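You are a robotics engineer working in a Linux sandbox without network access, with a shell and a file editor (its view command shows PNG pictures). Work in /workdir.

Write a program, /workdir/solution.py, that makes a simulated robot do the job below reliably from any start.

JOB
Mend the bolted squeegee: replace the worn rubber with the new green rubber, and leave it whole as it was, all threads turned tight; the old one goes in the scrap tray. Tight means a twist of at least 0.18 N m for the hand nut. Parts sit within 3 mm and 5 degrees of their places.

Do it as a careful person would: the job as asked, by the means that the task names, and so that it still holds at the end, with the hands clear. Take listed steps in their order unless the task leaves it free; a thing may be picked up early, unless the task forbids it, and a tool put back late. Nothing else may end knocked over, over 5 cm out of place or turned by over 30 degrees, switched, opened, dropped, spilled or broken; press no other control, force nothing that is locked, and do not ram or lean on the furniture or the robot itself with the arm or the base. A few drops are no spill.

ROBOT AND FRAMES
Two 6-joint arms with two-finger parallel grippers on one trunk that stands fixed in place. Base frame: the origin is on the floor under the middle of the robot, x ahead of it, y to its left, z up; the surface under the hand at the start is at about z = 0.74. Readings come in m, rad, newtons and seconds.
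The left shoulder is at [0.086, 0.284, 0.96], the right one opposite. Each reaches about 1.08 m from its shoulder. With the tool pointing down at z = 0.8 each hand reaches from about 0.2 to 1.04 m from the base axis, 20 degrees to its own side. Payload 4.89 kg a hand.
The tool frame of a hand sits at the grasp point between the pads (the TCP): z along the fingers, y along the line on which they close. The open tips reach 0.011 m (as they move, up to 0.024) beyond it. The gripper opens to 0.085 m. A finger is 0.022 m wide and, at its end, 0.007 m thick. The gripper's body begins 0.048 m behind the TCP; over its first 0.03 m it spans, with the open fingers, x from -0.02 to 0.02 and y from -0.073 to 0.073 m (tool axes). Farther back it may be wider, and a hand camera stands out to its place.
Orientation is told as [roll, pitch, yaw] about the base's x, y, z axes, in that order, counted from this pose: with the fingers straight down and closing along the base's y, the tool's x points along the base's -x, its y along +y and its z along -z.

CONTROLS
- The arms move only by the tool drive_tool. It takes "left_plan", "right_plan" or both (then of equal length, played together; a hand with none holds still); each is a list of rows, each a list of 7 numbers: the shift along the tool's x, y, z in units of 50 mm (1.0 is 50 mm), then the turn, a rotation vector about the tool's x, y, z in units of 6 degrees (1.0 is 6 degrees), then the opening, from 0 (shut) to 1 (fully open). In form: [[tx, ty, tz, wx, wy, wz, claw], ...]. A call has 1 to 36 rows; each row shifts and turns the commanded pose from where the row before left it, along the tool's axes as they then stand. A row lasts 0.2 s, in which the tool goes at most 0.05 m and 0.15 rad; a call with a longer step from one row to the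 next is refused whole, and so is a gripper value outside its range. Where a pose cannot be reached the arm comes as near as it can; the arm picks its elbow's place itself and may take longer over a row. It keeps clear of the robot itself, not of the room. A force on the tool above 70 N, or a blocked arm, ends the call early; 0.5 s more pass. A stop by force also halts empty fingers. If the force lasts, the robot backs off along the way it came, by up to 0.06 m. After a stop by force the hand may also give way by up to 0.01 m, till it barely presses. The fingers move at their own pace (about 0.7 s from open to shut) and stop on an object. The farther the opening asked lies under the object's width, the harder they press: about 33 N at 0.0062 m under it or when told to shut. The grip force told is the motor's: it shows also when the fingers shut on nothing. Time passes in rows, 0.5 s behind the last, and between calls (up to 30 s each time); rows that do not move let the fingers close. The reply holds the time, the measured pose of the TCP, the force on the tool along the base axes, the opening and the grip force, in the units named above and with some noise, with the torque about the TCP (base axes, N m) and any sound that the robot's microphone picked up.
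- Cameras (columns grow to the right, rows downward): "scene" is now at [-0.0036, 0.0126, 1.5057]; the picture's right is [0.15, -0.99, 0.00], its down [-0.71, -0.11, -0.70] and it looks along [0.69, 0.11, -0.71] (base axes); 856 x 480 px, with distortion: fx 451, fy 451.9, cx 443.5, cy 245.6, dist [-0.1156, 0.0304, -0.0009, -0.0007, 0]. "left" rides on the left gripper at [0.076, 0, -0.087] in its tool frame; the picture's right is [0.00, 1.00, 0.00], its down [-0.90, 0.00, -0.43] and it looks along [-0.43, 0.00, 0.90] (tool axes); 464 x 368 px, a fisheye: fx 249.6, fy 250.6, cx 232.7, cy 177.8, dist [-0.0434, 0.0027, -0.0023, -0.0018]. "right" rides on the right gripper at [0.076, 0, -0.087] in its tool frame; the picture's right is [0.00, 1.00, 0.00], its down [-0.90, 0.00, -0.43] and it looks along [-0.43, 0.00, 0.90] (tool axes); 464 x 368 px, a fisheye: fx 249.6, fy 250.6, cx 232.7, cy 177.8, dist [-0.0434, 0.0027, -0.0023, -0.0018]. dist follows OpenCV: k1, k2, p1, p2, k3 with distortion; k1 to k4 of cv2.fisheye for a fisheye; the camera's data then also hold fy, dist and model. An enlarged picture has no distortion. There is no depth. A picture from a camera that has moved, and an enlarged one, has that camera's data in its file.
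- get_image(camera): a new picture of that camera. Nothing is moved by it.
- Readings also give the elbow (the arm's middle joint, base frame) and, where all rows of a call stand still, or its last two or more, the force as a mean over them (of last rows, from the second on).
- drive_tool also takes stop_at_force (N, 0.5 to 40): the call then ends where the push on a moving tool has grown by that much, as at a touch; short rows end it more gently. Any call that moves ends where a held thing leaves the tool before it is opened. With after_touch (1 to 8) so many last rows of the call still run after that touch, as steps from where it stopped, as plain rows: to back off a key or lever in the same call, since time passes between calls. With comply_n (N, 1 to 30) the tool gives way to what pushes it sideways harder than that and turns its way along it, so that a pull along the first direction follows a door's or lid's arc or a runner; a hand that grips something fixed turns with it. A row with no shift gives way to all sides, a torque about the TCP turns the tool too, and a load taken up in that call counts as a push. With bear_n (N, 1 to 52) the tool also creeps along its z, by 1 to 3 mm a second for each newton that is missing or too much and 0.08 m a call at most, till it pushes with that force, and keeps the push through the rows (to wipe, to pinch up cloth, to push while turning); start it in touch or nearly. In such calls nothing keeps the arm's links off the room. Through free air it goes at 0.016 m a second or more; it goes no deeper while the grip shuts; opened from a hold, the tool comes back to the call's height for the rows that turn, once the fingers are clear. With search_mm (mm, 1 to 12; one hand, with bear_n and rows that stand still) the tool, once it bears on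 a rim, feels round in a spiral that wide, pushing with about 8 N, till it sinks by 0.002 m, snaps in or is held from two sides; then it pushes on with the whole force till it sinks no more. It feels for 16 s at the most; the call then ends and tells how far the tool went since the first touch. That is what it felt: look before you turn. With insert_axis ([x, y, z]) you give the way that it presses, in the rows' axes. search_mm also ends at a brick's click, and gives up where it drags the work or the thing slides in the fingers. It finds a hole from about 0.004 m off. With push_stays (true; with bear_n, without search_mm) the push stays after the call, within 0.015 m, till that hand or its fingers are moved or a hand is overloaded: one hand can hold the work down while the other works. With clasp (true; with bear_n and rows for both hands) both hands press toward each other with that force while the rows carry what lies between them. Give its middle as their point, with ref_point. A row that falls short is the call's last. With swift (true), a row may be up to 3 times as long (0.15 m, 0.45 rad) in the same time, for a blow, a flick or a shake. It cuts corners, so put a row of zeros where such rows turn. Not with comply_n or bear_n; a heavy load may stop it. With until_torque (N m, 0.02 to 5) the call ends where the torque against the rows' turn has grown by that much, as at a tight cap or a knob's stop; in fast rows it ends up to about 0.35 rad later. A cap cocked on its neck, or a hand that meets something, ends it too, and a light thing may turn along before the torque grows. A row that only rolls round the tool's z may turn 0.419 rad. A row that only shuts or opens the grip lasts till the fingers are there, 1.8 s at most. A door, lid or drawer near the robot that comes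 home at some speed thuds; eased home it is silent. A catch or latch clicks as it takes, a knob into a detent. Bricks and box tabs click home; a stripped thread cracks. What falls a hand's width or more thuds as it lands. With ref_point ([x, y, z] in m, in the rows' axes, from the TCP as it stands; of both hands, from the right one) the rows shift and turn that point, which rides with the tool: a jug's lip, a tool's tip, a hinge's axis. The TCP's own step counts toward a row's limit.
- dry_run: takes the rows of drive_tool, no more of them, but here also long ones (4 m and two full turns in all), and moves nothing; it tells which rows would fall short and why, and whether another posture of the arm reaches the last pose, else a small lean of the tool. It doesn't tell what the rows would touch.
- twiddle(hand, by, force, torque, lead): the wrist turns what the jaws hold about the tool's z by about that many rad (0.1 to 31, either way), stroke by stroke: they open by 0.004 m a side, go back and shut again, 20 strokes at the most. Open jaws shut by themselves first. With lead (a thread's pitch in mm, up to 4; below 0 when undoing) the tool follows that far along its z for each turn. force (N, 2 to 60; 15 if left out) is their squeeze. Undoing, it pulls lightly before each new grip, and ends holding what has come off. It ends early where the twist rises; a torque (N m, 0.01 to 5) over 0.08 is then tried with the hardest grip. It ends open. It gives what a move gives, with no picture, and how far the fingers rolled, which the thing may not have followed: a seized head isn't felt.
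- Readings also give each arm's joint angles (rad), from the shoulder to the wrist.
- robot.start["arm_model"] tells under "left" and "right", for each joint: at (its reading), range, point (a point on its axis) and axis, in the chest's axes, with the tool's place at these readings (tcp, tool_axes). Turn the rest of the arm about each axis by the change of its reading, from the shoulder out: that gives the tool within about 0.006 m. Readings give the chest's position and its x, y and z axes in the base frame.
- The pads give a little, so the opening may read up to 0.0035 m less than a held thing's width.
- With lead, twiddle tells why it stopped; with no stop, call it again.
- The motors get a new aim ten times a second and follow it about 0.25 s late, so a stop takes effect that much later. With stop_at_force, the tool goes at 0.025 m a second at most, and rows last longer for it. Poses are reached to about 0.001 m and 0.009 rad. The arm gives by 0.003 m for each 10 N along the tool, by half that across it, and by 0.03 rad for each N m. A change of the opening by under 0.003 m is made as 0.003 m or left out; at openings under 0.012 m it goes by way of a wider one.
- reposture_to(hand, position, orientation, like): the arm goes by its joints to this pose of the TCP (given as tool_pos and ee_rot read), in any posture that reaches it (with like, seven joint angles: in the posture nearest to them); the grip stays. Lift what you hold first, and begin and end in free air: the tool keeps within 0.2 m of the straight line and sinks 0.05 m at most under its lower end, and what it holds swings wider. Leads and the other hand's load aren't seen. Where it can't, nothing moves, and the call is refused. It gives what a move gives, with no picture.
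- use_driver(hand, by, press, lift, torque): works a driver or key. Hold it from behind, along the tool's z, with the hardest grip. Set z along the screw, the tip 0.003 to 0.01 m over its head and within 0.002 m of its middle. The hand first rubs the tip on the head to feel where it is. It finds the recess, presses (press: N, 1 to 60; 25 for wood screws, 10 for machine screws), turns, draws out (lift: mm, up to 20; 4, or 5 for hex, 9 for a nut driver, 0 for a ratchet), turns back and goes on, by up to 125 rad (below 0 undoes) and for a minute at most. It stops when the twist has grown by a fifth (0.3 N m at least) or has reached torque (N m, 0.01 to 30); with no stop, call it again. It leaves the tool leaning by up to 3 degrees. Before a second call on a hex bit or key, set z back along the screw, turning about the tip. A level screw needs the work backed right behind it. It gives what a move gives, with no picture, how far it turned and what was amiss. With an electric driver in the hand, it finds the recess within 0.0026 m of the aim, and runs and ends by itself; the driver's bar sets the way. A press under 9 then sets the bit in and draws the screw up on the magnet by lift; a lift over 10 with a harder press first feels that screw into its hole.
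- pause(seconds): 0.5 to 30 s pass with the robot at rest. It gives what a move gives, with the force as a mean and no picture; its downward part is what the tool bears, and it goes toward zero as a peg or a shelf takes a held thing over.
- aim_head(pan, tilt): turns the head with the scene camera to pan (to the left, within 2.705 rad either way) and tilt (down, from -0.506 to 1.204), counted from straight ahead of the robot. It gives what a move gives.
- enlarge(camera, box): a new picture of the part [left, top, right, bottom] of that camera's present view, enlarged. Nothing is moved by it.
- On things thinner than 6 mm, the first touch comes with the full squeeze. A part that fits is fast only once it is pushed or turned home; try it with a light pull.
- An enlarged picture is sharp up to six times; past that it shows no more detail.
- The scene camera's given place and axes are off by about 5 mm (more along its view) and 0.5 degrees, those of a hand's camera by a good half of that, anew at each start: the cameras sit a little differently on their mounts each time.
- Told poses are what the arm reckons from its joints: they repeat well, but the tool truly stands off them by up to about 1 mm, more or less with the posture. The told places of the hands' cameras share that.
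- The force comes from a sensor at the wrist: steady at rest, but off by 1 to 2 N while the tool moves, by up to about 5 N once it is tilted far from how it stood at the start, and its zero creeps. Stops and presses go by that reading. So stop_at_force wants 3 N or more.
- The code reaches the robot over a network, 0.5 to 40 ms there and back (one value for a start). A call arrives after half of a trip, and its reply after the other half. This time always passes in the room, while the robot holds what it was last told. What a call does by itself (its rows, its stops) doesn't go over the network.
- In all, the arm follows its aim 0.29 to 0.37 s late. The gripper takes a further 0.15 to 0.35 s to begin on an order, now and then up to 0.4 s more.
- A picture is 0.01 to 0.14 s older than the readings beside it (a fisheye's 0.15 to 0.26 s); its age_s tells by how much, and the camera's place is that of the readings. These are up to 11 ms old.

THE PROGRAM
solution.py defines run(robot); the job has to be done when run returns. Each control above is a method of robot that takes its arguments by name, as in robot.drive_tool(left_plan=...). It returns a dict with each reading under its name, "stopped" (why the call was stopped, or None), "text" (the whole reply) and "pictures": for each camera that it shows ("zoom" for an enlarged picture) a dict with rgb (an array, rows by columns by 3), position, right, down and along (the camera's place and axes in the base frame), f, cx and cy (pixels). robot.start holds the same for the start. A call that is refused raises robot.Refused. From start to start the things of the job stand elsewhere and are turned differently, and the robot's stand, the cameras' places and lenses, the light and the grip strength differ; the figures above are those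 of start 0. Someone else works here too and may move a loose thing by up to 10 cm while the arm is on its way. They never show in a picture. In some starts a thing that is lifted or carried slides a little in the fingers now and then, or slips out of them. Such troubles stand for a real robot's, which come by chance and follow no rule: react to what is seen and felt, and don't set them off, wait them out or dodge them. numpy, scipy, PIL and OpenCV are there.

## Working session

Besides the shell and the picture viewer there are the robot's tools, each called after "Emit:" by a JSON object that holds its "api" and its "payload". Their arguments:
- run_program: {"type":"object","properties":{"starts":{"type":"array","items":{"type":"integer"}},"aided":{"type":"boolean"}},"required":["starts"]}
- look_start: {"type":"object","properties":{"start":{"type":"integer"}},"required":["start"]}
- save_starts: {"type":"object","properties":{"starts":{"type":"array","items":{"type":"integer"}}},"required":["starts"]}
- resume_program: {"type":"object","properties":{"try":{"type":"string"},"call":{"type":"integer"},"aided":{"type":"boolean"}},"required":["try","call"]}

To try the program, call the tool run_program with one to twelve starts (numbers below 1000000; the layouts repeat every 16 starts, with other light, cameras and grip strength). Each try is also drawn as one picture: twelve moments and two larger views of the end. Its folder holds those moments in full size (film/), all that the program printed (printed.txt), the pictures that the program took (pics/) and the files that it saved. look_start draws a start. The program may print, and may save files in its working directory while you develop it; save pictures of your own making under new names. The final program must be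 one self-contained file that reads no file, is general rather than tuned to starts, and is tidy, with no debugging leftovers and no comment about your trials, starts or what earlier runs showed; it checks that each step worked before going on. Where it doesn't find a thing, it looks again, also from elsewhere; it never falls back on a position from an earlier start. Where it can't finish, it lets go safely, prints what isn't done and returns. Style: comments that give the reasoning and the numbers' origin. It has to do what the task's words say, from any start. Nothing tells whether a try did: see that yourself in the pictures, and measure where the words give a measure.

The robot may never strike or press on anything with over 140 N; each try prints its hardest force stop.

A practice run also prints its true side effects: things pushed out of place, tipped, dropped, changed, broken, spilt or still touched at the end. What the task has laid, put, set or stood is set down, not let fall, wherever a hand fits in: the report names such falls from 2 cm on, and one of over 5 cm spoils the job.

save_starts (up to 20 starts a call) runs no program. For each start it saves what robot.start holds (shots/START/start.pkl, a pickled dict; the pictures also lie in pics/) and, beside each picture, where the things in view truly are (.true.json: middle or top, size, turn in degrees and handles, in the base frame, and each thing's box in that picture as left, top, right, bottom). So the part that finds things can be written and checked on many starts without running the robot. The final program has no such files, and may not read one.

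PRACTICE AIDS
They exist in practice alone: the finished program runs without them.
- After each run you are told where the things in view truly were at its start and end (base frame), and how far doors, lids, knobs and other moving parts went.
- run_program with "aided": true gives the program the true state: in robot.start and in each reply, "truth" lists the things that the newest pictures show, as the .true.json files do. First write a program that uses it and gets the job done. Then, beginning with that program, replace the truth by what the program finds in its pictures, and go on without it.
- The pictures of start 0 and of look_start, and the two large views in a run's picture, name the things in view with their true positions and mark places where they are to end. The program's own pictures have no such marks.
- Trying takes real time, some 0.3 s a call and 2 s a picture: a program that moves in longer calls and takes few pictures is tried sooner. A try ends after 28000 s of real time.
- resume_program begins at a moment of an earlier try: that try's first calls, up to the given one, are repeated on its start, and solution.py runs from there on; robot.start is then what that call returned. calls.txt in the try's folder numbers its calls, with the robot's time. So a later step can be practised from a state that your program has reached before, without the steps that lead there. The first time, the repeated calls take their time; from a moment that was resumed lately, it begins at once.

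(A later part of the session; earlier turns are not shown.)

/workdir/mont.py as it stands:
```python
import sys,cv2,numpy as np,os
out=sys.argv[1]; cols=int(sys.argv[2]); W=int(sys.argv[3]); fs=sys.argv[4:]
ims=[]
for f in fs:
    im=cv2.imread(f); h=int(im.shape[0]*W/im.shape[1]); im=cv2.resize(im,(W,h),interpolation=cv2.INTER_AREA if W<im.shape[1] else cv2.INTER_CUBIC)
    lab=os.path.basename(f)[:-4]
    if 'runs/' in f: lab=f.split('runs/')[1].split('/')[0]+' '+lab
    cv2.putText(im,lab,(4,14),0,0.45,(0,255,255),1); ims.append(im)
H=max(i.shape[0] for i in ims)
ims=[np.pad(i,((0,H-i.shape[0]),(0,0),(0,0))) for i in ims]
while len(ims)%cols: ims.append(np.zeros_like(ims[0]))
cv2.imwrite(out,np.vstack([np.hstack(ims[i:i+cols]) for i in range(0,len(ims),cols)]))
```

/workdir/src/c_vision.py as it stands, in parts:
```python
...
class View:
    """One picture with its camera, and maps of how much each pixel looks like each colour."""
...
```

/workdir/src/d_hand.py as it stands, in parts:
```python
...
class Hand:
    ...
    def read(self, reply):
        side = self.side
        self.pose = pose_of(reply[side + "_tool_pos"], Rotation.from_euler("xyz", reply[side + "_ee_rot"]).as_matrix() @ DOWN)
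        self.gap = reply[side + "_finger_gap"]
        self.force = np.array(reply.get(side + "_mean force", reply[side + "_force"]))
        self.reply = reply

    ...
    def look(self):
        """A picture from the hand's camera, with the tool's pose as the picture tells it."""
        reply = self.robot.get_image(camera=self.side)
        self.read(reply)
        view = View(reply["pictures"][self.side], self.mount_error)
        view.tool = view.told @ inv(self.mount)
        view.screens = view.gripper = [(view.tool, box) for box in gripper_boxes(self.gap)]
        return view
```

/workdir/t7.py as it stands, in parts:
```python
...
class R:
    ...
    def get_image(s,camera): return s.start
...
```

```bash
    def pick(self, hand, part, then=None):
        """Measure a part where it lies, take it by its sides and lift it clear."""
        height, opening = self.tcp_height(part), part.size[1] + 0.012
        if part in self.stack:
            self.sight(hand, self.squeegee, lambda: hand.leaned(self.over(hand, part.pose, 0.075)), opening)
        elif part.is_nut:
            self.sight(hand, part, lambda: hand.leaned(hand.with_wrist(pose_of(part.pose[:3, 3] + 0.06 * UP, DOWN), 0)), 0.06)
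        else:
            self.inspect(hand, part, then)
        if part.is_nut:
            tool = hand.with_wrist(pose_of(part.pose[:3, 3] + height * UP, DOWN), hand.wrist(hand.aim))
        else:
            tool = self.over(hand, part.pose, height, then=then)
        tool = hand.leaned(tool, 0.04)
        start = nudged(tool, [0, 0, -0.035, 0, 0, 0])
        if norm(start[:2, 3] - hand.aim[:2, 3]) > 0.01 or abs(hand.wrist(start) - hand.wrist(hand.aim)) > 0.2:
            hand.travel(start, self.clear, opening)
        else:
            hand.move(start, 0.01, opening)
        hand.move(tool, 4 * MM, stop_at_force=5)
        if norm(hand.pose[:3, 3] - tool[:3, 3]) > 4 * MM:
            raise Lost(f"the fingers met something beside the {part.name}")
        hand.grip(0.0)
        if abs(hand.gap - part.size[1] + 1 * MM) > 4 * MM:
            raise Lost(f"the fingers did not close on the {part.name}")
        self.hold(hand, part)
        # Slowly and straight up, so that it comes off the studs without catching.
        hand.move(shifted(hand.aim, (self.clear + hand.overhang(hand.aim) - hand.aim[2, 3]) * UP), 3 * MM, rest=2)
        self.check_grasp(hand, hand.look())

    def hold(self, hand, part):
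        """Note that the fingers have shut on a part, which centres it between them."""
        middle = inv(hand.pose) @ part.pose @ pose_of(part.size / 2 * UP)
        middle[1, 3] = 0
        if not part.is_nut:
            middle[:3, :3] = turn(-math.atan(middle[1, 0] / middle[0, 0]) * UP) @ middle[:3, :3]
        hand.load, hand.grasp = part, middle @ pose_of(-part.size / 2 * UP)
        if part in self.stack:
            self.stack.remove(part)

    def check_grasp(self, hand, view):
        """Measure how the held part sits in the fingers now.  Tells whether that was clear."""
        part = hand.load
        part.pose = view.tool @ hand.grasp
        view.screens = view.gripper
        if part.is_nut:
            found = fit([view], part.shape, part.pose, HELD_NUT, 6.0)
            guesses = [found.pose @ level([0, 0, 0], a) for a in np.radians(range(-36, 36, 8))]
        else:
            # The ends of a held strip are out of the picture; its holes tell how far along it is held.
            found = fit([view], part.shape, part.pose, HELD_STRIP, 10.0)
            guesses = [found.pose @ pose_of([x * MM, 0, 0]) for x in np.arange(-12, 12.1, 0.75)]
        found = fit([view], part.shape, likeliest([view], part.shape, guesses), HELD_NUT if part.is_nut else HELD_STRIP, 4.0)
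        DEBUG(self, [view], part, found, held=inv(view.tool) @ found.pose, was=hand.grasp)
        if found.share > 0.5:
            part.pose, hand.grasp = found.pose, inv(view.tool) @ found.pose
        return found.share > 0.5

    def let_go(self, hand):
        """Open round the part, and draw the fingers straight back from it."""
        part, hand.load = hand.load, None
        if part:
            part.pose = hand.pose @ hand.grasp
        hand.grip(min(OPEN, (part.size[1] if part else hand.gap) + 0.01))
        hand.move(nudged(hand.aim, [0, 0, -0.03, 0, 0, 0]), 6 * MM)

    def set_down(self, hand, floor):
        """Lower the held part until it touches, and let go if that is at the level expected."""
        drop = hand.aim[2, 3] - hand.overhang(hand.aim) - floor
        if drop > 0.015 and hand.move(shifted(hand.aim, (0.012 - drop) * UP), 5 * MM, stop_at_force=3):
            return False
        hand.move(at_height(hand.aim, floor + hand.overhang(hand.aim) - 8 * MM), 1.5 * MM, stop_at_force=3)
        self.let_go(hand)
        return True

    def put_aside(self, hand, near=None, hands=None):
        """Lay the held part on the bare table."""
        part = hand.load
        for _ in range(3):
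            spot = self.free_spot(part, (hand.pose[:3, 3] if near is None else near) * [1, 1, 0] + self.table * UP, hands or [hand])
            if part.is_nut:
                spot = level(spot[:3, 3], yaw_of(hand.aim @ hand.grasp))
            else:
                spot = min((spot, spot @ level([0, 0, 0], math.pi)), key=lambda p: abs(hand.wrist(p @ inv(hand.grasp)) - hand.wrist(hand.aim)))
            hand.travel(at_height(spot, self.clear - 6 * MM) @ inv(hand.grasp), self.clear)
            if self.set_down(hand, self.table):
                part.pose = level([*part.pose[:2, 3], self.table], yaw_of(part.pose))
                return
            self.bare[norm(self.places - spot[:3, 3], axis=-1) < 0.06] = 0
        raise GiveUp(f"no room on the table for the {part.name}")

    def bring(self, hand, part, put, then=None):
        """Take a part and put it somewhere; if it is lost on the way, find it and begin again."""
        for _ in range(7):
            try:
                if hand.load is not part:
                    self.pick(hand, part, then)
                return put()
            except Lost as trouble:
                print(f"Once more: {trouble}.")
                if hand.load:
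                    part.pose = level([*(hand.pose @ hand.grasp)[:2, 3], self.table], yaw_of(hand.pose @ hand.grasp))
                    hand.load = None
                elif hand.gap > 6 * MM:
                    hand.grip(min(OPEN, hand.gap + 0.01))
                hand.move(shifted(hand.aim, 0.03 * UP), 0.01)
        raise GiveUp(f"cannot keep hold of the {part.name}")

    # -- onto the studs -------------------------------------------------------

    def line_up(self, part, aside):
        """Bring the held part over its studs, until part and squeegee agree in one picture."""
        hand, trim = self.left, np.eye(4)
        holes = np.array([[0, 0, 0]] if part.is_nut else [[x * MM, 0, 0] for x in STUDS])

        def wanted():
            place = self.squeegee.pose @ at_height(part.seat, STUD_TOP + 0.012) @ pose_of(aside)
            if part.is_nut:
                place = level(place[:3, 3], yaw_of(self.over_stud(part, 0) @ hand.grasp))
            return place

        for _ in range(7):
            view = self.sight(hand, self.squeegee, lambda: trim @ wanted() @ inv(hand.grasp))
            if not self.check_grasp(hand, view) or tilt_of(hand.grasp) > 0.15:
                self.put_aside(hand)
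                raise Lost(f"the {part.name} has shifted in the fingers")
            miss = carried(part.pose, holes) - carried(wanted(), holes)
            print("  miss", np.round(miss @ self.squeegee.pose[:3, :3] * 1000, 2).tolist())
            # The holes are 1.2 mm wider than the studs: 0.6 mm all round, half of it left for seeing.
            if norm(miss[:, :2], axis=1).max() < 0.3 * MM:
                break
            trim = hand.aim @ inv(view.tool)

    def lower_onto_studs(self, part, depth):
        """Lower the held part till its underside is so far under the studs' tops; feel round if it sits on them."""
        hand = self.left
        for attempt in range(9):
            aside = 0.9 * MM * (attempt > 1) * np.array([math.cos(attempt * 2.4), math.sin(attempt * 2.4), 0])
            self.line_up(part, aside)
            on_top = hand.pose[2, 3] - (part.pose[2, 3] - self.table - STUD_TOP)
            hand.move(at_height(hand.aim, on_top - depth), 1.6 * MM, stop_at_force=4)
            print("  sunk", (on_top - hand.pose[2, 3]) * 1000, hand.force, hand.reply["stopped"])
            if on_top - hand.pose[2, 3] > 3.5 * MM:
                return on_top
            hand.move(at_height(hand.aim, on_top + 0.012), 3 * MM)
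        self.put_aside(hand)
        raise Lost(f"the {part.name} does not go onto the studs")

    def fit_strip(self, part):
        """Put the held rubber or bar onto the studs, and see that it lies flat in its place."""
        hand = self.left
        on_top = self.lower_onto_studs(part, 6 * MM)
        hand.move(at_height(hand.aim, on_top - STUD_TOP + part.seat[2, 3] - 4 * MM), 2 * MM, stop_at_force=5)
        print("  seated", (on_top - hand.pose[2, 3]) * 1000, hand.force, hand.reply["stopped"])
        self.let_go(hand)
        view = self.sight(hand, self.squeegee, lambda: self.over(hand, self.squeegee.pose @ part.seat, 0.075))
        seat = self.squeegee.pose @ part.seat
        found = self.measure([view], part, seat, LOOSE / 4)
        print("  off seat", apart(found.pose, seat, part.box) * 1000)
        if found.share < 0.5 or apart(found.pose, seat, part.box) > 4 * MM:
            raise Lost(f"the {part.name} does not lie in its place")
        self.stack.append(part)
        part.pose = seat

    # -- the nuts -------------------------------------------------------------

    def regrip(self, nut, raised, wrist):
        """Open, turn the wrist back, centre on the stud anew and shut.  Gives the force with open fingers."""
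        hand = self.left
        hand.load = None
        back = hand.roll(hand.wrist(hand.aim) - wrist, 0.41, NUT_OPENING)
        hand.drive([(hand.aim, NUT_OPENING)] + back + back[-1:] * 3)
        idle = hand.force
        view = hand.look()
        found = self.measure([view], self.squeegee, self.squeegee.pose, LYING)
        if found.share > 0.6:
            self.note(self.squeegee, found.pose)
        miss = carried(self.squeegee.pose @ nut.seat, (raised + self.tcp_height(nut)) * UP) - view.tool[:3, 3]
        print("  regrip", np.round(miss * 1000, 1), round(math.degrees(yaw_of(self.squeegee.pose)), 1), idle)
        steps = [(shifted(hand.aim, miss), NUT_OPENING)] if norm(miss) > 1.2 * MM else []
        hand.drive(steps + [(steps[0][0] if steps else hand.aim, 0.0)] * 2)
        if abs(hand.gap - nut.size[1] + 1.5 * MM) > 4 * MM:
            raise Lost(f"the fingers did not close on {nut.name}")
        return idle

    def pressed_turn(self, angle, pace, press, **stops):
        """Turn the held nut while pushing the squeegee onto the table, so that it does not turn along."""
        hand = self.left
        down = nudged(hand.aim, [0, 0, press, 0, 0, 0])
        hand.drive([(down, 0.0)] * 2)
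        before = hand.wrist(hand.pose)
        stopped = hand.drive(hand.roll(angle, pace, 0.0, PITCH), **stops)
        print("  turn", round(before - hand.wrist(hand.pose), 2), hand.force, hand.reply["left_torque"], (hand.reply["stopped"] or "")[:70])
        return stopped, before - hand.wrist(hand.pose)

    def unscrew(self, nut):
        """Turn a nut off its stud; ends holding it."""
        hand = self.left
        self.sight(hand, self.squeegee, lambda: self.over_stud(nut, 0.055), 0.045)
        tool = hand.with_wrist(self.over_stud(nut, self.tcp_height(nut)), hand.wrist(hand.aim))
        hand.move(shifted(tool, 0.022 * UP), 0.01, NUT_OPENING)
        if hand.move(tool, 4 * MM, stop_at_force=5):
            raise Lost(f"the fingers met something beside {nut.name}")
        turns = 0.0
        while turns < 14:
            idle = self.regrip(nut, min(turns, 6) * PITCH, -WRIST_RANGE)
            if turns == 0:
                turns -= self.pressed_turn(-1.2, 0.15, 4.5 * MM)[1] / (2 * math.pi)
                hand.drive([(nudged(hand.aim, [0, 0, -4.5 * MM, 0, 0, 0]), 0.0)])
            angle = WRIST_RANGE - hand.wrist(hand.aim)
            hand.drive(hand.roll(-angle, 0.41, 0.0, PITCH))
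            turns += angle / (2 * math.pi)
            # The stud stands 11 mm into the nut, so it cannot be off in under 5 turns.  A nut that
            # still holds lifts the squeegee with it: about 5 N, against 0.1 N for the nut alone.
            if turns > 5.6:
                rest = hand.aim
                hand.move(shifted(rest, 3 * MM * UP), 3 * MM, rest=4)
                print("  pull", turns, hand.force - idle)
                if idle[2] - hand.force[2] < 2:
                    nut.pose = at_height(nut.pose, hand.pose[2, 3] - self.tcp_height(nut))
                    self.hold(hand, nut)
                    return
                hand.move(rest, 3 * MM)
        raise GiveUp(f"{nut.name} does not come off")

    def take_off_nut(self, nut):
        hand = self.left
        self.unscrew(nut)

        def put():
            if hand.aim[2, 3] < self.clear + hand.overhang(hand.aim):
                hand.move(at_height(hand.aim, self.clear + hand.overhang(hand.aim)), 2.5 * MM)
            self.put_aside(hand)
        self.bring(hand, nut, put)

    def screw_on(self, nut):
        """Set the held nut on its stud, run it down and tighten it."""
        hand = self.left
        self.lower_onto_studs(nut, 8 * MM)
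        hand.load = None
        self.stack.append(nut)
        turns, seated = 0.0, False
        while not seated:
            if turns > 9:
                raise GiveUp(f"{nut.name} does not take the thread")
            self.regrip(nut, max(0.0, 6 - turns) * PITCH, WRIST_RANGE)
            seated, angle = self.pressed_turn(2 * WRIST_RANGE, 0.3 if turns < 5 else 0.17, 3.5 * MM, until_torque=0.12)
            turns += angle / (2 * math.pi)
        print("  turns", turns)
        self.regrip(nut, 0.0, WRIST_RANGE)
        tight, angle = self.pressed_turn(1.05, 0.03, 5.5 * MM, until_torque=0.3)
        down = nudged(hand.aim, [0, 0, 5 * MM, 0, 0, 0])
        steps = hand.roll(0.1, 0.05, 0.0, start=down)
        hand.drive([(down, 0.0)] * 2 + steps + steps[-1:] * 2)
        print("  last", hand.force, hand.reply["left_torque"])
        hand.drive([(nudged(hand.aim, [0, 0, -4 * MM, 0, 0, 0]), NUT_OPENING)])
        self.let_go(hand)
        if not tight:
            raise GiveUp(f"{nut.name} does not get tight")

    # -- the tray -------------------------------------------------------------

    def into_tray(self):
        """Lay the worn rubber, held by the right hand, in the middle of the tray."""
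        hand, tray = self.right, self.tray

        def above(along):
            place = at_height(tray.pose, self.clear - 4 * MM)
            tool = min((place @ level([0, 0, 0], half) @ inv(hand.grasp) for half in (0, math.pi)),
                       key=lambda p: abs(hand.wrist(p) - hand.wrist(hand.aim)))
            tool = hand.leaned(nudged(tool, [along, 0, 0, 0, 0, 0]), 0.025, tray.pose[:3, 0])
            return at_height(tool, self.clear - 4 * MM + hand.overhang(tool))

        # From 50 mm along the tray its end is in the picture.
        self.sight(hand, tray, lambda: above(0.05))
        hand.travel(above(0), self.clear)
        if not self.set_down(hand, self.table + 4 * MM):
            raise GiveUp("the worn rubber does not go into the tray")

    # -- all of it ------------------------------------------------------------

    def get_ready(self):
        for hand in (self.right, self.left):
            self.park(hand)
        self.survey([self.squeegee, self.green, self.tray])
        self.feel_table()
        self.calibrate(self.left, self.squeegee)

    def scrap_worn_rubber(self):
        left, right, worn = self.left, self.right, self.worn
        between = np.array([self.squeegee.pose[0, 3] - 0.1, self.squeegee.pose[1, 3] - 0.2, 0])
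        self.bring(left, worn, lambda: self.put_aside(left, between, [left, right]))
        self.park(left)
        self.calibrate(right, worn)
        self.bring(right, worn, self.into_tray)
        self.park(right)

    def steps(self):
        left, bar, green = self.left, self.bar, self.green
        return [("look round", self.get_ready),
                *[(f"take off {nut.name}", lambda nut=nut: self.take_off_nut(nut)) for nut in self.nuts],
                ("take off the clamp bar", lambda: self.bring(left, bar, lambda: self.put_aside(left, left.pose[:3, 3] + [-0.1, 0.2, 0]))),
                ("put the worn rubber in the scrap tray", self.scrap_worn_rubber),
                ("put on the green rubber", lambda: self.bring(left, green, lambda: self.fit_strip(green), self.squeegee.pose)),
                ("put on the clamp bar", lambda: self.bring(left, bar, lambda: self.fit_strip(bar), self.squeegee.pose)),
                *[(f"put on and tighten {nut.name}", lambda nut=nut: self.bring(left, nut, lambda: self.screw_on(nut))) for nut in self.nuts],
                ("take the hands away", lambda: self.park(left))]


def run(robot):
    job = Job(robot)
    steps = job.steps()
    for number, (name, step) in enumerate(steps):
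        print(f"== {name}", job.left.reply["clock"])
        try:
            step()
        except (GiveUp, Lost, robot.Refused) as trouble:
            print(f"Stopped: {trouble}.")
            print("Not done: " + "; ".join(name for name, _ in steps[number:]) + ".")
            return
    print("The squeegee is mended.")


E
cat > z_debug.py <<'E'
np.set_printoptions(precision=2, suppress=True, linewidth=200)
_n = [0]
def DEBUG(job, views, part, found, held=None, was=None):
    _n[0] += 1
    P = found.pose
    txt = f"  fit{_n[0]} {part.name} n{len(views)} share {found.share:.2f} {'' if found.whole else 'NOEND'} {P[:3,3]*1000} yaw {math.degrees(yaw_of(P)):.2f} tilt {math.degrees(tilt_of(P)):.1f}"
    if held is not None:
        D = inv(was) @ held
        txt += f" held {held[:3,3]*1000} change {D[:3,3]*1000} {np.degrees(turn_of(D[:3,:3]))}"
    print(txt)
    ims = []
    for v in views[-2:]:
        im = cv2.resize(np.ascontiguousarray(v.lens['rgb'][:, :, ::-1]), None, fx=2, fy=2, interpolation=cv2.INTER_CUBIC)
        p, px, n, names = edges(v, part.shape, P, False)
        for q in px: cv2.circle(im, (int(round((q[0] + .5) * 32 - 8)), int(round((q[1] + .5) * 32 - 8))), 16, (0, 255, 255), -1, cv2.LINE_AA, 4)
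        ims.append(im)
    cv2.imwrite(f"fit{_n[0]:03d}.jpg", np.hstack(ims))
E
cd /workdir; sed -i 's/        self.screens = \[\]  # (pose, box) of things that may stand in the way/        self.gripper = []  # (pose, box) of that hand'"'"'s fingers and body\n        self.screens = []  # the same of all that may stand in the way/' src/c_vision.py
cat > build.sh <<'E'
#!/bin/bash
cd /workdir; cat src/*.py > solution.py; python -m py_compile solution.py && wc -l solution.py
E
chmod +x build.sh; ./build.sh
cat > t7.py <<'E'
from dev import *
import pickle,time
class R:
    class Refused(Exception): pass
    def get_image(s,camera): return s.start
    def aim_head(s,**k): print('aim')
for s in range(16):
    r=R(); r.start=pickle.load(open(f'shots/{s}/start.pkl','rb'))
    if s==0: print(r.start.keys())
    J=Job(r); t=time.time()
    T={x['name']:x for x in json.load(open(f'shots/{s}/pics/000_scene.true.json'))['things'] if 'centre' in x}
    v=View(r.start['pictures']['scene']); out=[]
    for p,nm in ((J.squeegee,'clamp bar'),(J.green,'green rubber'),(J.tray,'scrap tray')):
        c=find(v,p.shape[0],np.array([.75,.1,.74]),.65); ps=J.candidates(v,p,np.array([.75,.1,.74]),.65)
        out.append(f"{nm[:5]} {[round(float(a),2) for a,_ in c[:3]]} "+(f"{(ps[0][:2,3]-T[nm]['centre'][:2])*1000} {math.degrees(wrap(yaw_of(ps[0])-math.radians(T[nm]['yaw']))):.0f}" if ps and nm in T else '-'))
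    print(s,' | '.join(out),round(time.time()-t,1),[round(h.wrist(h.pose)-h.sign*r.start[h.side+'_joint angles'][6],3) for h in (J.left,J.right)],J.left.mount[:3,3]*1000)
E
python t7.py
```

```text
1131 solution.py
dict_keys(['stopped', 'text', 'clock', 'left_tool_pos', 'left_ee_rot', 'left_force', 'left_torque', 'left_finger_gap', 'left_grip_force', 'left_joint angles', 'left_elbow', 'right_tool_pos', 'right_ee_rot', 'right_force', 'right_torque', 'right_finger_gap', 'right_grip_force', 'right_joint angles', 'right_elbow', 'chest position', 'chest axes', 'head pan, tilt', 'pictures', 'arm_model'])
0 clamp [0.62, 0.36, 0.33] [12.4 17.6] 0 | green [0.46, 0.28] [28. 28.] -180 | scrap [0.63, 0.24, 0.24] [20. 17.] -180 5.9 [0.013, -0.01] [ 76.3   -0.67 -86.7 ]
1 clamp [0.53, 0.31, 0.22] [-10.31   3.76] -1 | green [0.46, 0.32] [-5.  8.] -180 | scrap [0.37] [-34.   2.] -180 5.8 [0.013, -0.012] [ 76.     0.25 -87.  ]
2 clamp [0.71, 0.36, 0.36] [-16.24  -5.48] -1 | green [] - | scrap [0.63, 0.24, 0.23] [-15.   0.] -180 6.3 [0.014, -0.01] [ 76.5   0.7 -87.1]
3 clamp [0.52, 0.22, 0.2] [7.74 2.7 ] 1 | green [0.4, 0.25] [49. -3.] -180 | scrap [0.39, 0.3] [5. 1.] 179 5.1 [0.015, -0.013] [ 76.8   0.7 -86.9]
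4 clamp [0.57, 0.3, 0.3] [ -2.97 -11.5 ] 0 | green [0.44, 0.29] [ 8. -8.] -180 | scrap [0.66, 0.24, 0.24] [-3. -9.] -180 5.4 [0.012, -0.01] [ 76.47   0.17 -86.95]
5 clamp [0.72, 0.4, 0.4] [-8.6 10.6] 1 | green [0.44, 0.22, 0.21] [ 3. 19.] -179 | scrap [0.55, 0.21] [-4. 12.] 178 5.7 [0.016, -0.011] [ 76.48  -0.27 -87.05]
6 clamp [0.56, 0.29, 0.26] [ 4.72 -1.93] -2 | green [0.42, 0.27] [20.  3.] -180 | scrap [0.51, 0.31] - 5.4 [0.013, -0.012] [ 75.9  -0.4 -86.8]
7 clamp [0.53, 0.33, 0.24] [7.72 4.07] -2 | green [] - | scrap [0.57, 0.24, 0.21] [2. 4.] 179 5.6 [0.015, -0.011] [ 76.4    0.43 -87.  ]
8 clamp [0.52, 0.28, 0.2] [4.1  5.58] 1 | green [] - | scrap [0.57, 0.22] - 5.3 [0.016, -0.011] [ 76.5   0.6 -86.8]
9 clamp [0.58, 0.31, 0.23] [-22.31   2.76] -2 | green [0.43, 0.26] [-10.   3.] 178 | scrap [] - 5.1 [0.014, -0.014] [ 75.9  -0.4 -86.8]
10 clamp [0.55, 0.29, 0.22] [-5.92  6.07] -1 | green [] - | scrap [0.42] - 5.6 [0.015, -0.013] [ 76.8  -0.4 -86.9]
11 clamp [0.56, 0.28, 0.25] [1.72 4.07] -3 | green [0.36] [13. 20.] 178 | scrap [] - 5.5 [0.014, -0.013] [ 75.9  -0.2 -86.4]
12 clamp [0.52, 0.32, 0.24] [12.76  1.48] -1 | green [0.3] [24.  4.] -179 | scrap [0.63, 0.25, 0.23] [15. -1.] -180 5.7 [0.014, -0.013] [ 76.7  -0.4 -86.7]
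13 clamp [0.61, 0.31, 0.29] [-6.62  1.47] -1 | green [0.41, 0.25] [7. 6.] 179 | scrap [0.63, 0.25, 0.23] [-6.  6.] -180 5.9 [0.013, -0.013] [ 76.6   0.8 -86.7]
14 clamp [0.53, 0.31, 0.21] [-12.69   2.15] 1 | green [0.33] [-4.  6.] -180 | scrap [0.36] [-33.   6.] 179 5.9 [0.014, -0.011] [ 77.1   0.  -86.1]
15 clamp [0.69, 0.37, 0.36] [-5.47  4.62] -1 | green [0.44, 0.27] [ 4. 10.] 178 | scrap [] - 5.7 [0.013, -0.011] [ 76.4  -0.3 -86.9]
```

Emit:
{"api": "run_program", "payload": {"starts": [1,2]}}

```text
start 1: the program crashed; ended at 30 s after 12 calls; force stops 0; side effects: none; picture: runs/015_start1/film.png
truly, at the start (base frame, m): squeegee handle middle [0.904, 0.218, 0.758], turned -98.0 degrees; green rubber middle [0.911, 0.569, 0.765], turned -123.0 degrees; clamp bar middle [0.876, 0.222, 0.76], turned -98.0 degrees; hand nut middle [0.886, 0.297, 0.773], turned -98.0 degrees; hand nut middle [0.876, 0.222, 0.773], turned -98.0 degrees; hand nut middle [0.866, 0.148, 0.773], turned -98.0 degrees; worn rubber middle [0.865, 0.224, 0.751], turned -98.0 degrees; scrap tray top [0.97, -0.127, 0.744], turned -90.0 degrees; spares board middle [0.911, 0.569, 0.75], turned -123.0 degrees; scrap tray middle [0.97, -0.127, 0.755], turned -90.0 degrees
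truly, at the end (base frame, m): squeegee handle middle [0.904, 0.218, 0.758], turned -98.0 degrees; green rubber middle [0.911, 0.569, 0.765], turned -123.0 degrees; clamp bar middle [0.876, 0.222, 0.76], turned -98.0 degrees; hand nut middle [0.886, 0.297, 0.773], turned -98.0 degrees; hand nut middle [0.876, 0.222, 0.773], turned -98.0 degrees; hand nut middle [0.866, 0.148, 0.773], turned -98.0 degrees; worn rubber middle [0.865, 0.224, 0.751], turned -98.0 degrees; scrap tray top [0.97, -0.127, 0.744], turned -90.0 degrees; squeegee leaflet middle [1.153, 0.232, 0.873], turned -92.0 degrees; folded teal t-shirt middle [0.755, -0.529, 0.792], turned -90.0 degrees; folded teal t-shirt middle [0.762, -0.523, 0.771], turned -89.0 degrees; folded teal t-shirt middle [0.754, -0.531, 0.75], turned -91.0 degrees; spares board middle [0.911, 0.569, 0.75], turned -123.0 degrees; scrap tray middle [0.97, -0.127, 0.755], turned -90.0 degrees
== look round 0.0
table 0.7403166691169264 [0.  0.1 1.3]
Traceback (most recent call last):
  File "solution.py", line 1107, in run
    step()
    ~~~~^^
  File "solution.py", line 1078, in get_ready
    self.calibrate(self.left, self.squeegee)
    ~~~~~~~~~~~~~~^^^^^^^^^^^^^^^^^^^^^^^^^^
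  File "solution.py", line 743, in calibrate
    self.sight(hand, part, lambda: hand.leaned(self.over(hand, part.pose, 0.12)), OPEN)
    ~~~~~~~~~~^^^^^^^^^^^^^^^^^^^^^^^^^^^^^^^^^^^^^^^^^^^^^^^^^^^^^^^^^^^^^^^^^^^^^^^^^
  File "solution.py", line 687, in sight
    view = hand.look()
  File "solution.py", line 541, in look
    self.read(reply)
    ~~~~~~~~~^^^^^^^
  File "solution.py", line 429, in read
    self.pose = pose_of(reply[side + "_tool_pos"], Rotation.from_euler("xyz", reply[side + "_ee_rot"]).as_matrix() @ DOWN)
                        ~~~~~^^^^^^^^^^^^^^^^^^^^
KeyError: 'left_tool_pos'

start 2: the program crashed; ended at 28 s after 12 calls; force stops 0; side effects: none; picture: runs/015_start2/film.png
truly, at the start (base frame, m): squeegee handle middle [0.828, 0.097, 0.758], turned -140.0 degrees; green rubber middle [0.984, 0.442, 0.765], turned -103.0 degrees; clamp bar middle [0.809, 0.119, 0.76], turned -140.0 degrees; hand nut middle [0.867, 0.167, 0.773], turned -140.0 degrees; hand nut middle [0.809, 0.119, 0.773], turned -140.0 degrees; hand nut middle [0.752, 0.07, 0.773], turned -140.0 degrees; worn rubber middle [0.802, 0.127, 0.751], turned -140.0 degrees; scrap tray top [0.912, -0.209, 0.744], turned -93.0 degrees; scrap tray middle [0.912, -0.209, 0.755], turned -93.0 degrees
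truly, at the end (base frame, m): squeegee handle middle [0.828, 0.097, 0.758], turned -140.0 degrees; green rubber middle [0.984, 0.442, 0.765], turned -103.0 degrees; clamp bar middle [0.809, 0.119, 0.76], turned -140.0 degrees; hand nut middle [0.867, 0.167, 0.773], turned -140.0 degrees; hand nut middle [0.809, 0.119, 0.773], turned -140.0 degrees; hand nut middle [0.752, 0.07, 0.773], turned -140.0 degrees; worn rubber middle [0.802, 0.127, 0.751], turned -140.0 degrees; scrap tray top [0.912, -0.209, 0.744], turned -93.0 degrees; folded teal t-shirt middle [0.755, -0.629, 0.792], turned -90.0 degrees; folded teal t-shirt middle [0.762, -0.623, 0.771], turned -89.0 degrees; folded teal t-shirt middle [0.754, -0.631, 0.75], turned -91.0 degrees; scrap tray middle [0.912, -0.209, 0.755], turned -93.0 degrees; squeegee leaflet middle [1.165, 0.007, 0.873], turned -93.0 degrees; spares board middle [0.984, 0.442, 0.75], turned -103.0 degrees
== look round 0.0
table 0.7403166691169264 [0.  0.4 0.3]
Traceback (most recent call last):
  File "solution.py", line 1107, in run
    step()
    ~~~~^^
  File "solution.py", line 1078, in get_ready
    self.calibrate(self.left, self.squeegee)
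    ~~~~~~~~~~~~~~^^^^^^^^^^^^^^^^^^^^^^^^^^
  File "solution.py", line 743, in calibrate
    self.sight(hand, part, lambda: hand.leaned(self.over(hand, part.pose, 0.12)), OPEN)
    ~~~~~~~~~~^^^^^^^^^^^^^^^^^^^^^^^^^^^^^^^^^^^^^^^^^^^^^^^^^^^^^^^^^^^^^^^^^^^^^^^^^
  File "solution.py", line 687, in sight
    view = hand.look()
  File "solution.py", line 541, in look
    self.read(reply)
    ~~~~~~~~~^^^^^^^
  File "solution.py", line 429, in read
    self.pose = pose_of(reply[side + "_tool_pos"], Rotation.from_euler("xyz", reply[side + "_ee_rot"]).as_matrix() @ DOWN)
                        ~~~~~^^^^^^^^^^^^^^^^^^^^
KeyError: 'left_tool_pos'
```

```bash
cd /workdir; python - <<'E'
s=open('src/d_hand.py').read()
s=s.replace('''        reply = self.robot.get_image(camera=self.side)
        self.read(reply)
        view = View(reply["pictures"][self.side], self.mount_error)
''','''        view = View(self.robot.get_image(camera=self.side)["pictures"][self.side], self.mount_error)
''')
open('src/d_hand.py','w').write(s)
E
./build.sh
```

```text
1129 solution.py
```

Emit:
{"api": "run_program", "payload": {"starts": [1,2]}}

```text
start 1: the program ran to its end; ended at 573 s after 280 calls; force stops 0; side effects: none; picture: runs/016_start1/film.png
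truly, at the start (base frame, m): squeegee handle middle [0.904, 0.218, 0.758], turned -98.0 degrees; green rubber middle [0.911, 0.569, 0.765], turned -123.0 degrees; clamp bar middle [0.876, 0.222, 0.76], turned -98.0 degrees; hand nut middle [0.886, 0.297, 0.773], turned -98.0 degrees; hand nut middle [0.876, 0.222, 0.773], turned -98.0 degrees; hand nut middle [0.866, 0.148, 0.773], turned -98.0 degrees; worn rubber middle [0.865, 0.224, 0.751], turned -98.0 degrees; scrap tray top [0.97, -0.127, 0.744], turned -90.0 degrees; spares board middle [0.911, 0.569, 0.75], turned -123.0 degrees; scrap tray middle [0.97, -0.127, 0.755], turned -90.0 degrees
truly, at the end (base frame, m): squeegee handle middle [0.905, 0.219, 0.758], turned -97.0 degrees; green rubber middle [0.911, 0.569, 0.765], turned -123.0 degrees; clamp bar middle [0.7, 0.46, 0.745], turned -90.0 degrees; hand nut middle [0.779, 0.311, 0.748], turned 65.0 degrees; hand nut middle [0.769, 0.222, 0.748], turned 64.0 degrees; hand nut middle [0.818, 0.052, 0.748], turned 65.0 degrees; worn rubber middle [0.721, 0.02, 0.744], turned -90.0 degrees; scrap tray top [0.97, -0.127, 0.744], turned -90.0 degrees; folded teal t-shirt middle [0.755, -0.529, 0.792], turned -90.0 degrees; folded teal t-shirt middle [0.762, -0.523, 0.771], turned -89.0 degrees; folded teal t-shirt middle [0.754, -0.531, 0.75], turned -91.0 degrees
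 18.23 740.32] yaw -90.56 tilt 0.0
  fit44 worn rubber n1 share 0.51  [721.65  18.24 740.32] yaw -90.55 tilt 0.0
  fit45 worn rubber n1 share 0.12  [721.82 -21.26 740.32] yaw -91.66 tilt 0.0
Looking for the worn rubber.
  fit46 worn rubber n1 share 0.56  [721.26  18.42 740.32] yaw -90.57 tilt 0.0
  fit47 worn rubber n1 share 0.57  [721.26  18.42 740.32] yaw -90.58 tilt 0.0
  fit48 worn rubber n1 share 0.12  [720.92 -21.95 740.32] yaw -90.47 tilt 0.0
Looking for the worn rubber.
  fit49 worn rubber n1 share 0.00  [1032.19 -157.14  740.32] yaw -89.45 tilt 0.0
  fit50 worn rubber n1 share 0.47  [ 930.01 -156.74  740.32] yaw -91.16 tilt 0.0
  fit51 worn rubber n1 share 0.50  [1004.25 -157.28  740.32] yaw -89.46 tilt 0.0
  fit52 worn rubber n1 share 0.35  [1003.81  -72.4   740.32] yaw -90.34 tilt 0.0
Looking for the worn rubber.
  fit53 worn rubber n1 share 0.00  [1032.08 -156.88  740.32] yaw -89.32 tilt 0.0
  fit54 worn rubber n1 share 0.47  [ 930.14 -156.46  740.32] yaw -91.16 tilt 0.0
  fit55 worn rubber n1 share 0.50  [1004.37 -157.03  740.32] yaw -89.47 tilt 0.0
  fit56 worn rubber n1 share 0.31  [1005.1   -72.57  740.32] yaw -89.51 tilt 0.0
Looking for the worn rubber.
  fit57 worn rubber n1 share 0.00  [1030.81 -157.56  740.32] yaw -87.23 tilt 0.0
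  fit58 worn rubber n1 share 0.47  [ 929.95 -156.81  740.32] yaw -91.15 tilt 0.0
  fit59 worn rubber n1 share 0.45  [1006.45 -157.65  740.32] yaw -90.98 tilt 0.0
  fit60 worn rubber n1 share 0.33  [1005.17  -72.15  740.32] yaw -89.51 tilt 0.0
Looking for the worn rubber.
  fit61 worn rubber n1 share 0.00  [1041.3  -163.52  740.32] yaw -86.92 tilt 0.0
  fit62 worn rubber n1 share 0.47  [ 930.14 -156.92  740.32] yaw -91.11 tilt 0.0
  fit63 worn rubber n1 share 0.46  [1004.21 -157.55  740.32] yaw -89.56 tilt 0.0
  fit64 worn rubber n1 share 0.31  [1003.52  -72.6   740.32] yaw -90.46 tilt 0.0
Looking for the worn rubber.
  fit65 worn rubber n1 share 0.00  [1030.65 -156.58  740.32] yaw -87.57 tilt 0.0
  fit66 worn rubber n1 share 0.47  [ 929.81 -156.69  740.32] yaw -91.21 tilt 0.0
  fit67 worn rubber n1 share 0.45  [1006.   -157.48  740.32] yaw -90.83 tilt 0.0
  fit68 worn rubber n1 share 0.33  [1004.68  -72.56  740.32] yaw -89.50 tilt 0.0
Looking for the worn rubber.
Stopped: cannot make out the worn rubber.
Not done: put the worn rubber in the scrap tray; put on the green rubber; put on the clamp bar; put on and tighten hand nut 1; put on and tighten hand nut 2; put on and tighten hand nut 3; take the hands away.

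start 2: the program ran to its end; ended at 127 s after 66 calls; force stops 0; side effects: none; picture: runs/016_start2/film.png
truly, at the start (base frame, m): squeegee handle middle [0.828, 0.097, 0.758], turned -140.0 degrees; green rubber middle [0.984, 0.442, 0.765], turned -103.0 degrees; clamp bar middle [0.809, 0.119, 0.76], turned -140.0 degrees; hand nut middle [0.867, 0.167, 0.773], turned -140.0 degrees; hand nut middle [0.809, 0.119, 0.773], turned -140.0 degrees; hand nut middle [0.752, 0.07, 0.773], turned -140.0 degrees; worn rubber middle [0.802, 0.127, 0.751], turned -140.0 degrees; scrap tray top [0.912, -0.209, 0.744], turned -93.0 degrees; scrap tray middle [0.912, -0.209, 0.755], turned -93.0 degrees
truly, at the end (base frame, m): squeegee handle middle [0.828, 0.097, 0.758], turned -140.0 degrees; green rubber middle [0.984, 0.442, 0.765], turned -103.0 degrees; clamp bar middle [0.809, 0.119, 0.76], turned -140.0 degrees; hand nut middle [0.867, 0.167, 0.773], turned -140.0 degrees; hand nut middle [0.809, 0.119, 0.773], turned -140.0 degrees; hand nut middle [0.752, 0.07, 0.773], turned -140.0 degrees; worn rubber middle [0.802, 0.127, 0.751], turned -140.0 degrees; scrap tray top [0.912, -0.209, 0.744], turned -93.0 degrees; folded teal t-shirt middle [0.755, -0.629, 0.792], turned -90.0 degrees; folded teal t-shirt middle [0.762, -0.623, 0.771], turned -89.0 degrees; folded teal t-shirt middle [0.754, -0.631, 0.75], turned -91.0 degrees
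  fit4 squeegee n1 share 0.00  [856.04 158.38 740.42] yaw -140.16 tilt 0.0
Looking for the squeegee.
  fit5 squeegee n1 share 0.53  [807.64 117.81 740.42] yaw -140.18 tilt 0.0
  fit6 squeegee n1 share 0.53  [807.63 117.81 740.42] yaw -140.17 tilt 0.0
  fit7 squeegee n1 share 0.00  [765.18  82.51 740.42] yaw -140.21 tilt 0.0
  fit8 squeegee n1 share 0.00  [852.64 155.17 740.42] yaw -140.32 tilt 0.0
Looking for the squeegee.
  fit9 squeegee n1 share 0.53  [807.79 117.74 740.42] yaw -140.21 tilt 0.0
  fit10 squeegee n1 share 0.53  [807.77 117.75 740.42] yaw -140.19 tilt 0.0
  fit11 squeegee n1 share 0.00  [768.22  84.9  740.42] yaw -140.26 tilt 0.0
  fit12 squeegee n1 share 0.00  [854.7  156.72 740.42] yaw -140.36 tilt 0.0
Looking for the squeegee.
  fit13 squeegee n1 share 0.56  [807.86 117.69 740.42] yaw -140.11 tilt 0.0
  fit14 squeegee n1 share 0.56  [807.88 117.69 740.42] yaw -140.11 tilt 0.0
  fit15 squeegee n1 share 0.00  [765.76  82.58 740.42] yaw -140.10 tilt 0.0
  fit16 squeegee n1 share 0.00  [856.65 158.49 740.42] yaw -140.12 tilt 0.0
Looking for the squeegee.
  fit17 squeegee n1 share 0.53  [807.74 117.67 740.42] yaw -140.07 tilt 0.0
  fit18 squeegee n1 share 0.53  [807.75 117.64 740.42] yaw -140.07 tilt 0.0
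  fit19 squeegee n1 share 0.00  [767.98  84.49 740.42] yaw -140.13 tilt 0.0
  fit20 squeegee n1 share 0.00  [857.96 159.58 740.42] yaw -140.15 tilt 0.0
Looking for the squeegee.
  fit21 squeegee n1 share 0.56  [807.97 118.02 740.42] yaw -140.23 tilt 0.0
  fit22 squeegee n1 share 0.56  [807.96 117.98 740.42] yaw -140.23 tilt 0.0
  fit23 squeegee n1 share 0.00  [766.16  83.22 740.42] yaw -140.13 tilt 0.0
  fit24 squeegee n1 share 0.00  [856.91 158.8  740.42] yaw -140.24 tilt 0.0
Looking for the squeegee.
  fit25 squeegee n1 share 1.00  [807.93 118.08 740.42] yaw -140.14 tilt 0.0
  fit26 squeegee n1 share 0.53  [807.66 118.07 740.42] yaw -140.25 tilt 0.0
  fit27 squeegee n1 share 0.53  [807.68 118.08 740.42] yaw -140.26 tilt 0.0
  fit28 squeegee n1 share 0.00  [766.48  83.89 740.42] yaw -140.29 tilt 0.0
  fit29 squeegee n1 share 0.00  [852.32 155.17 740.42] yaw -140.36 tilt 0.0
Looking for the squeegee.
Stopped: cannot make out the squeegee.
Not done: look round; take off hand nut 1; take off hand nut 2; take off hand nut 3; take off the clamp bar; put the worn rubber in the scrap tray; put on the green rubber; put on the clamp bar; put on and tighten hand nut 1; put on and tighten hand nut 2; put on and tighten hand nut 3; take the hands away.
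```

```bash
cd /workdir; head -100 runs/016_start1/printed.txt | cut -c1-200; ls runs/016_start1 | head -8
```

```text
== look round 0.0
table 0.7403166691169264 [-0.3  0.   0.9]
  fit1 squeegee n1 share 0.50  [871.91 217.18 740.32] yaw -98.12 tilt 0.0
  fit2 squeegee n1 share 0.50  [871.95 217.31 740.32] yaw -98.16 tilt 0.0
  fit3 squeegee n1 share 0.06  [863.69 159.46 740.32] yaw -98.13 tilt 0.0
  fit4 squeegee n1 share 0.00  [880.57 277.37 740.32] yaw -98.19 tilt 0.0
Looking for the squeegee.
  fit5 squeegee n1 share 0.72  [872.   217.2  740.32] yaw -98.15 tilt 0.0
  fit6 squeegee n1 share 0.59  [872.35 217.4  740.32] yaw -98.25 tilt 0.0
  fit7 squeegee n1 share 0.59  [872.36 217.44 740.32] yaw -98.26 tilt 0.0
  fit8 squeegee n1 share 0.00  [863.98 159.63 740.32] yaw -98.20 tilt 0.0
  fit9 squeegee n1 share 0.00  [880.58 274.49 740.32] yaw -98.30 tilt 0.0
Looking for the squeegee.
  fit10 squeegee n1 share 0.91  [880.53 226.38 740.32] yaw -98.33 tilt 0.0
  fit11 squeegee n8 share 0.80  [876.46 221.77 740.32] yaw -98.02 tilt 0.0
mount [ 76.34   0.   -86.92] [-3.63  2.96  1.86] [-0.4  0.1 -0.3]
== take off hand nut 1 76.2
  fit12 squeegee n1 share 0.81  [875.99 217.89 740.32] yaw -97.71 tilt 0.0
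  fit13 squeegee n1 share 0.97  [877.54 221.99 740.32] yaw -97.90 tilt 0.0
  regrip [0.7 3.5 0. ] -97.9 [ 0.21 -0.29  0.26]
  turn -1.2 [-5.4 -1.1  9.1] [0.07, 0.06, -0.03] 
  fit14 squeegee n1 share 0.97  [877.48 222.27 740.32] yaw -97.86 tilt 0.0
  regrip [0.2 0.5 0.1] -97.9 [ 0.06 -0.45 -0.01]
  fit15 squeegee n1 share 0.97  [877.61 222.41 740.32] yaw -97.87 tilt 0.0
  regrip [ 0.   0.5 -0.8] -97.9 [ 0.17 -0.17 -0.05]
  fit16 squeegee n1 share 0.97  [877.4  222.41 740.32] yaw -97.66 tilt 0.0
  regrip [-0.2  0.4 -1.4] -97.7 [ 0.08 -0.4  -0.14]
  fit17 squeegee n1 share 0.97  [877.38 223.23 740.32] yaw -97.58 tilt 0.0
  regrip [-0.3  0.7 -0.4] -97.6 [ 0.14 -0.09 -0.1 ]
  fit18 squeegee n1 share 0.98  [877.27 223.03 740.32] yaw -97.38 tilt 0.0
  regrip [-0.4  0.6 -1.1] -97.4 [ 0.1  -0.05 -0.07]
  fit19 squeegee n1 share 0.98  [877.54 223.14 740.32] yaw -97.43 tilt 0.0
  regrip [ 0.5  0.5 -0.5] -97.4 [ 0.02 -0.35 -0.15]
  pull 6.46220781233846 [ 0.2   0.26 -0.39]
== take off hand nut 2 183.1
  fit20 squeegee n1 share 1.00  [876.53 223.19 740.32] yaw -97.64 tilt 0.0
  fit21 squeegee n1 share 0.96  [877.28 222.07 740.32] yaw -97.52 tilt 0.0
  regrip [ 0.3 -2.   0.9] -97.5 [ 0.04 -0.18 -0.08]
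  turn -1.2 [-2.7  3.2  7.7] [0.08, 0.11, -0.01] 
  fit22 squeegee n1 share 0.94  [877.65 221.72 740.32] yaw -97.53 tilt 0.0
  regrip [ 0.1 -0.3 -0.6] -97.5 [ 0.23 -0.17 -0.13]
  fit23 squeegee n1 share 0.97  [877.77 221.48 740.32] yaw -97.51 tilt 0.0
  regrip [ 0.  -0.4 -1.5] -97.5 [ 0.12 -0.18 -0.05]
  fit24 squeegee n1 share 0.97  [878.02 221.32 740.32] yaw -97.42 tilt 0.0
  regrip [ 0.1 -0.3 -0. ] -97.4 [ 0.22 -0.38 -0.14]
  fit25 squeegee n1 share 0.97  [877.97 221.27 740.32] yaw -97.45 tilt 0.0
  regrip [-0.1 -0.4 -1. ] -97.4 [ 0.16 -0.26 -0.14]
  fit26 squeegee n1 share 0.98  [877.97 221.23 740.32] yaw -97.46 tilt 0.0
  regrip [ 0.  -0.3 -1.9] -97.5 [ 0.21 -0.24 -0.1 ]
  fit27 squeegee n1 share 0.98  [877.99 220.81 740.32] yaw -97.14 tilt 0.0
  regrip [ 0.3 -0.5 -0.3] -97.1 [ 0.29 -0.09 -0.28]
  pull 6.460685017729716 [ 0.12  0.1  -0.38]
== take off hand nut 3 284.3
  fit28 squeegee n1 share 1.00  [876.3  222.64 740.32] yaw -96.86 tilt 0.0
  fit29 squeegee n1 share 0.96  [877.36 221.   740.32] yaw -96.99 tilt 0.0
  regrip [ 0.8 -0.4  0.7] -97.0 [ 0.12 -0.02 -0.15]
  turn -1.19 [-1.3 -1.9  8.9] [0.07, 0.13, -0.04] 
  fit30 squeegee n1 share 0.94  [877.13 221.32 740.32] yaw -97.10 tilt 0.0
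  regrip [ 0.7 -0.3  0.2] -97.1 [ 0.15  0.   -0.28]
  fit31 squeegee n1 share 0.96  [877.32 221.47 740.32] yaw -97.12 tilt 0.0
  regrip [ 0.4 -0.2  0. ] -97.1 [ 0.25 -0.12 -0.17]
  fit32 squeegee n1 share 0.96  [877.69 221.62 740.32] yaw -97.03 tilt 0.0
  regrip [ 0.3  0.2 -0.7] -97.0 [ 0.1   0.07 -0.02]
  fit33 squeegee n1 share 0.93  [877.69 221.57 740.32] yaw -97.03 tilt 0.0
  regrip [ 0.3 -0.3 -1.3] -97.0 [ 0.14 -0.21 -0.09]
  fit34 squeegee n1 share 0.95  [877.45 221.43 740.32] yaw -97.01 tilt 0.0
  regrip [ 0.3  0.2 -0.9] -97.0 [ 0.18 -0.32 -0.15]
  fit35 squeegee n1 share 0.96  [877.68 221.09 740.32] yaw -96.97 tilt 0.0
  regrip [ 0.5  0.1 -1.6] -97.0 [ 0.1   0.   -0.12]
  pull 6.460707902675753 [ 0.2  -0.06 -0.29]
== take off the clamp bar 384.5
  fit36 squeegee n1 share 1.00  [877.01 222.26 740.32] yaw -97.15 tilt 0.0
  fit37 clamp bar n1 share 0.57 NOEND [877.5  221.94 786.08] yaw -97.10 tilt 0.1 held [-0.44  0.14 26.57] change [ 0.34 -0.16 -0.28] [-0.11  0.15 -0.05]
== put the worn rubber in the scrap tray 411.7
  fit38 squeegee n1 share 1.00  [877.15 222.48 740.32] yaw -97.15 tilt 0.0
  fit39 worn rubber n1 share 0.94 NOEND [865.89 222.8  780.01] yaw -96.75 tilt 1.8 held [ 1.29  0.7  30.16] change [ 1.36 -0.64 -7.09] [ 0.32 -1.73  0.55]
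  fit40 worn rubber n1 share 0.47  [721.5   18.39 740.32] yaw -90.54 tilt 0.0
  fit41 worn rubber n1 share 0.47  [721.5   18.39 740.32] yaw -90.54 tilt 0.0
  fit42 worn rubber n1 share 0.12  [721.5  -22.75 740.32] yaw -91.81 tilt 0.0
Looking for the worn rubber.
  fit43 worn rubber n1 share 0.51  [721.66  18.23 740.32] yaw -90.56 tilt 0.0
  fit44 worn rubber n1 share 0.51  [721.65  18.24 740.32] yaw -90.55 tilt 0.0
  fit45 worn rubber n1 share 0.12  [721.82 -21.26 740.32] yaw -91.66 tilt 0.0
Looking for the worn rubber.
  fit46 worn rubber n1 share 0.56  [721.26  18.42 740.32] yaw -90.57 tilt 0.0
  fit47 worn rubber n1 share 0.57  [721.26  18.42 740.32] yaw -90.58 tilt 0.0
  fit48 worn rubber n1 share 0.12  [720.92 -21.95 740.32] yaw -90.47 tilt 0.0
Looking for the worn rubber.
  fit49 worn rubber n1 share 0.00  [1032.19 -157.14  740.32] yaw -89.45 tilt 0.0
  fit50 worn rubber n1 share 0.47  [ 930.01 -156.74  740.32] yaw -91.16 tilt 0.0
  fit51 worn rubber n1 share 0.50  [1004.25 -157.28  740.32] yaw -89.46 tilt 0.0
  fit52 worn rubber n1 share 0.35  [1003.81  -72.4   740.32] yaw -90.34 tilt 0.0
Looking for the worn rubber.
  fit53 worn rubber n1 share 0.00  [1032.08 -156.88  740.32] yaw -89.32 tilt 0.0
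  fit54 worn rubber n1 share 0.47  [ 930.14 -156.46  740.32] yaw -91.16 tilt 0.0
  fit55 worn rubber n1 share 0.50  [1004.37 -157.03  740.32] yaw -89.47 tilt 0.0
  fit56 worn rubber n1 share 0.31  [1005.1   -72.57  740.32] yaw -89.51 tilt 0.0
Looking for the worn rubber.
  fit57 worn rubber n1 share 0.00  [1030.81 -157.56  740.32] yaw -87.23 tilt 0.0
  fit58 worn rubber n1 share 0.47  [ 929.95 -156.81  740.32] yaw -91.15 tilt 0.0
calls.txt
film
film.png
fit001.jpg
fit002.jpg
fit003.jpg
fit004.jpg
fit005.jpg
```

```bash
cd /workdir; R=runs/016_start1; python mont.py tmp/m.png 2 760 $R/fit012.jpg $R/fit037.jpg $R/fit039.jpg $R/fit040.jpg
```

```text
(no output)
```

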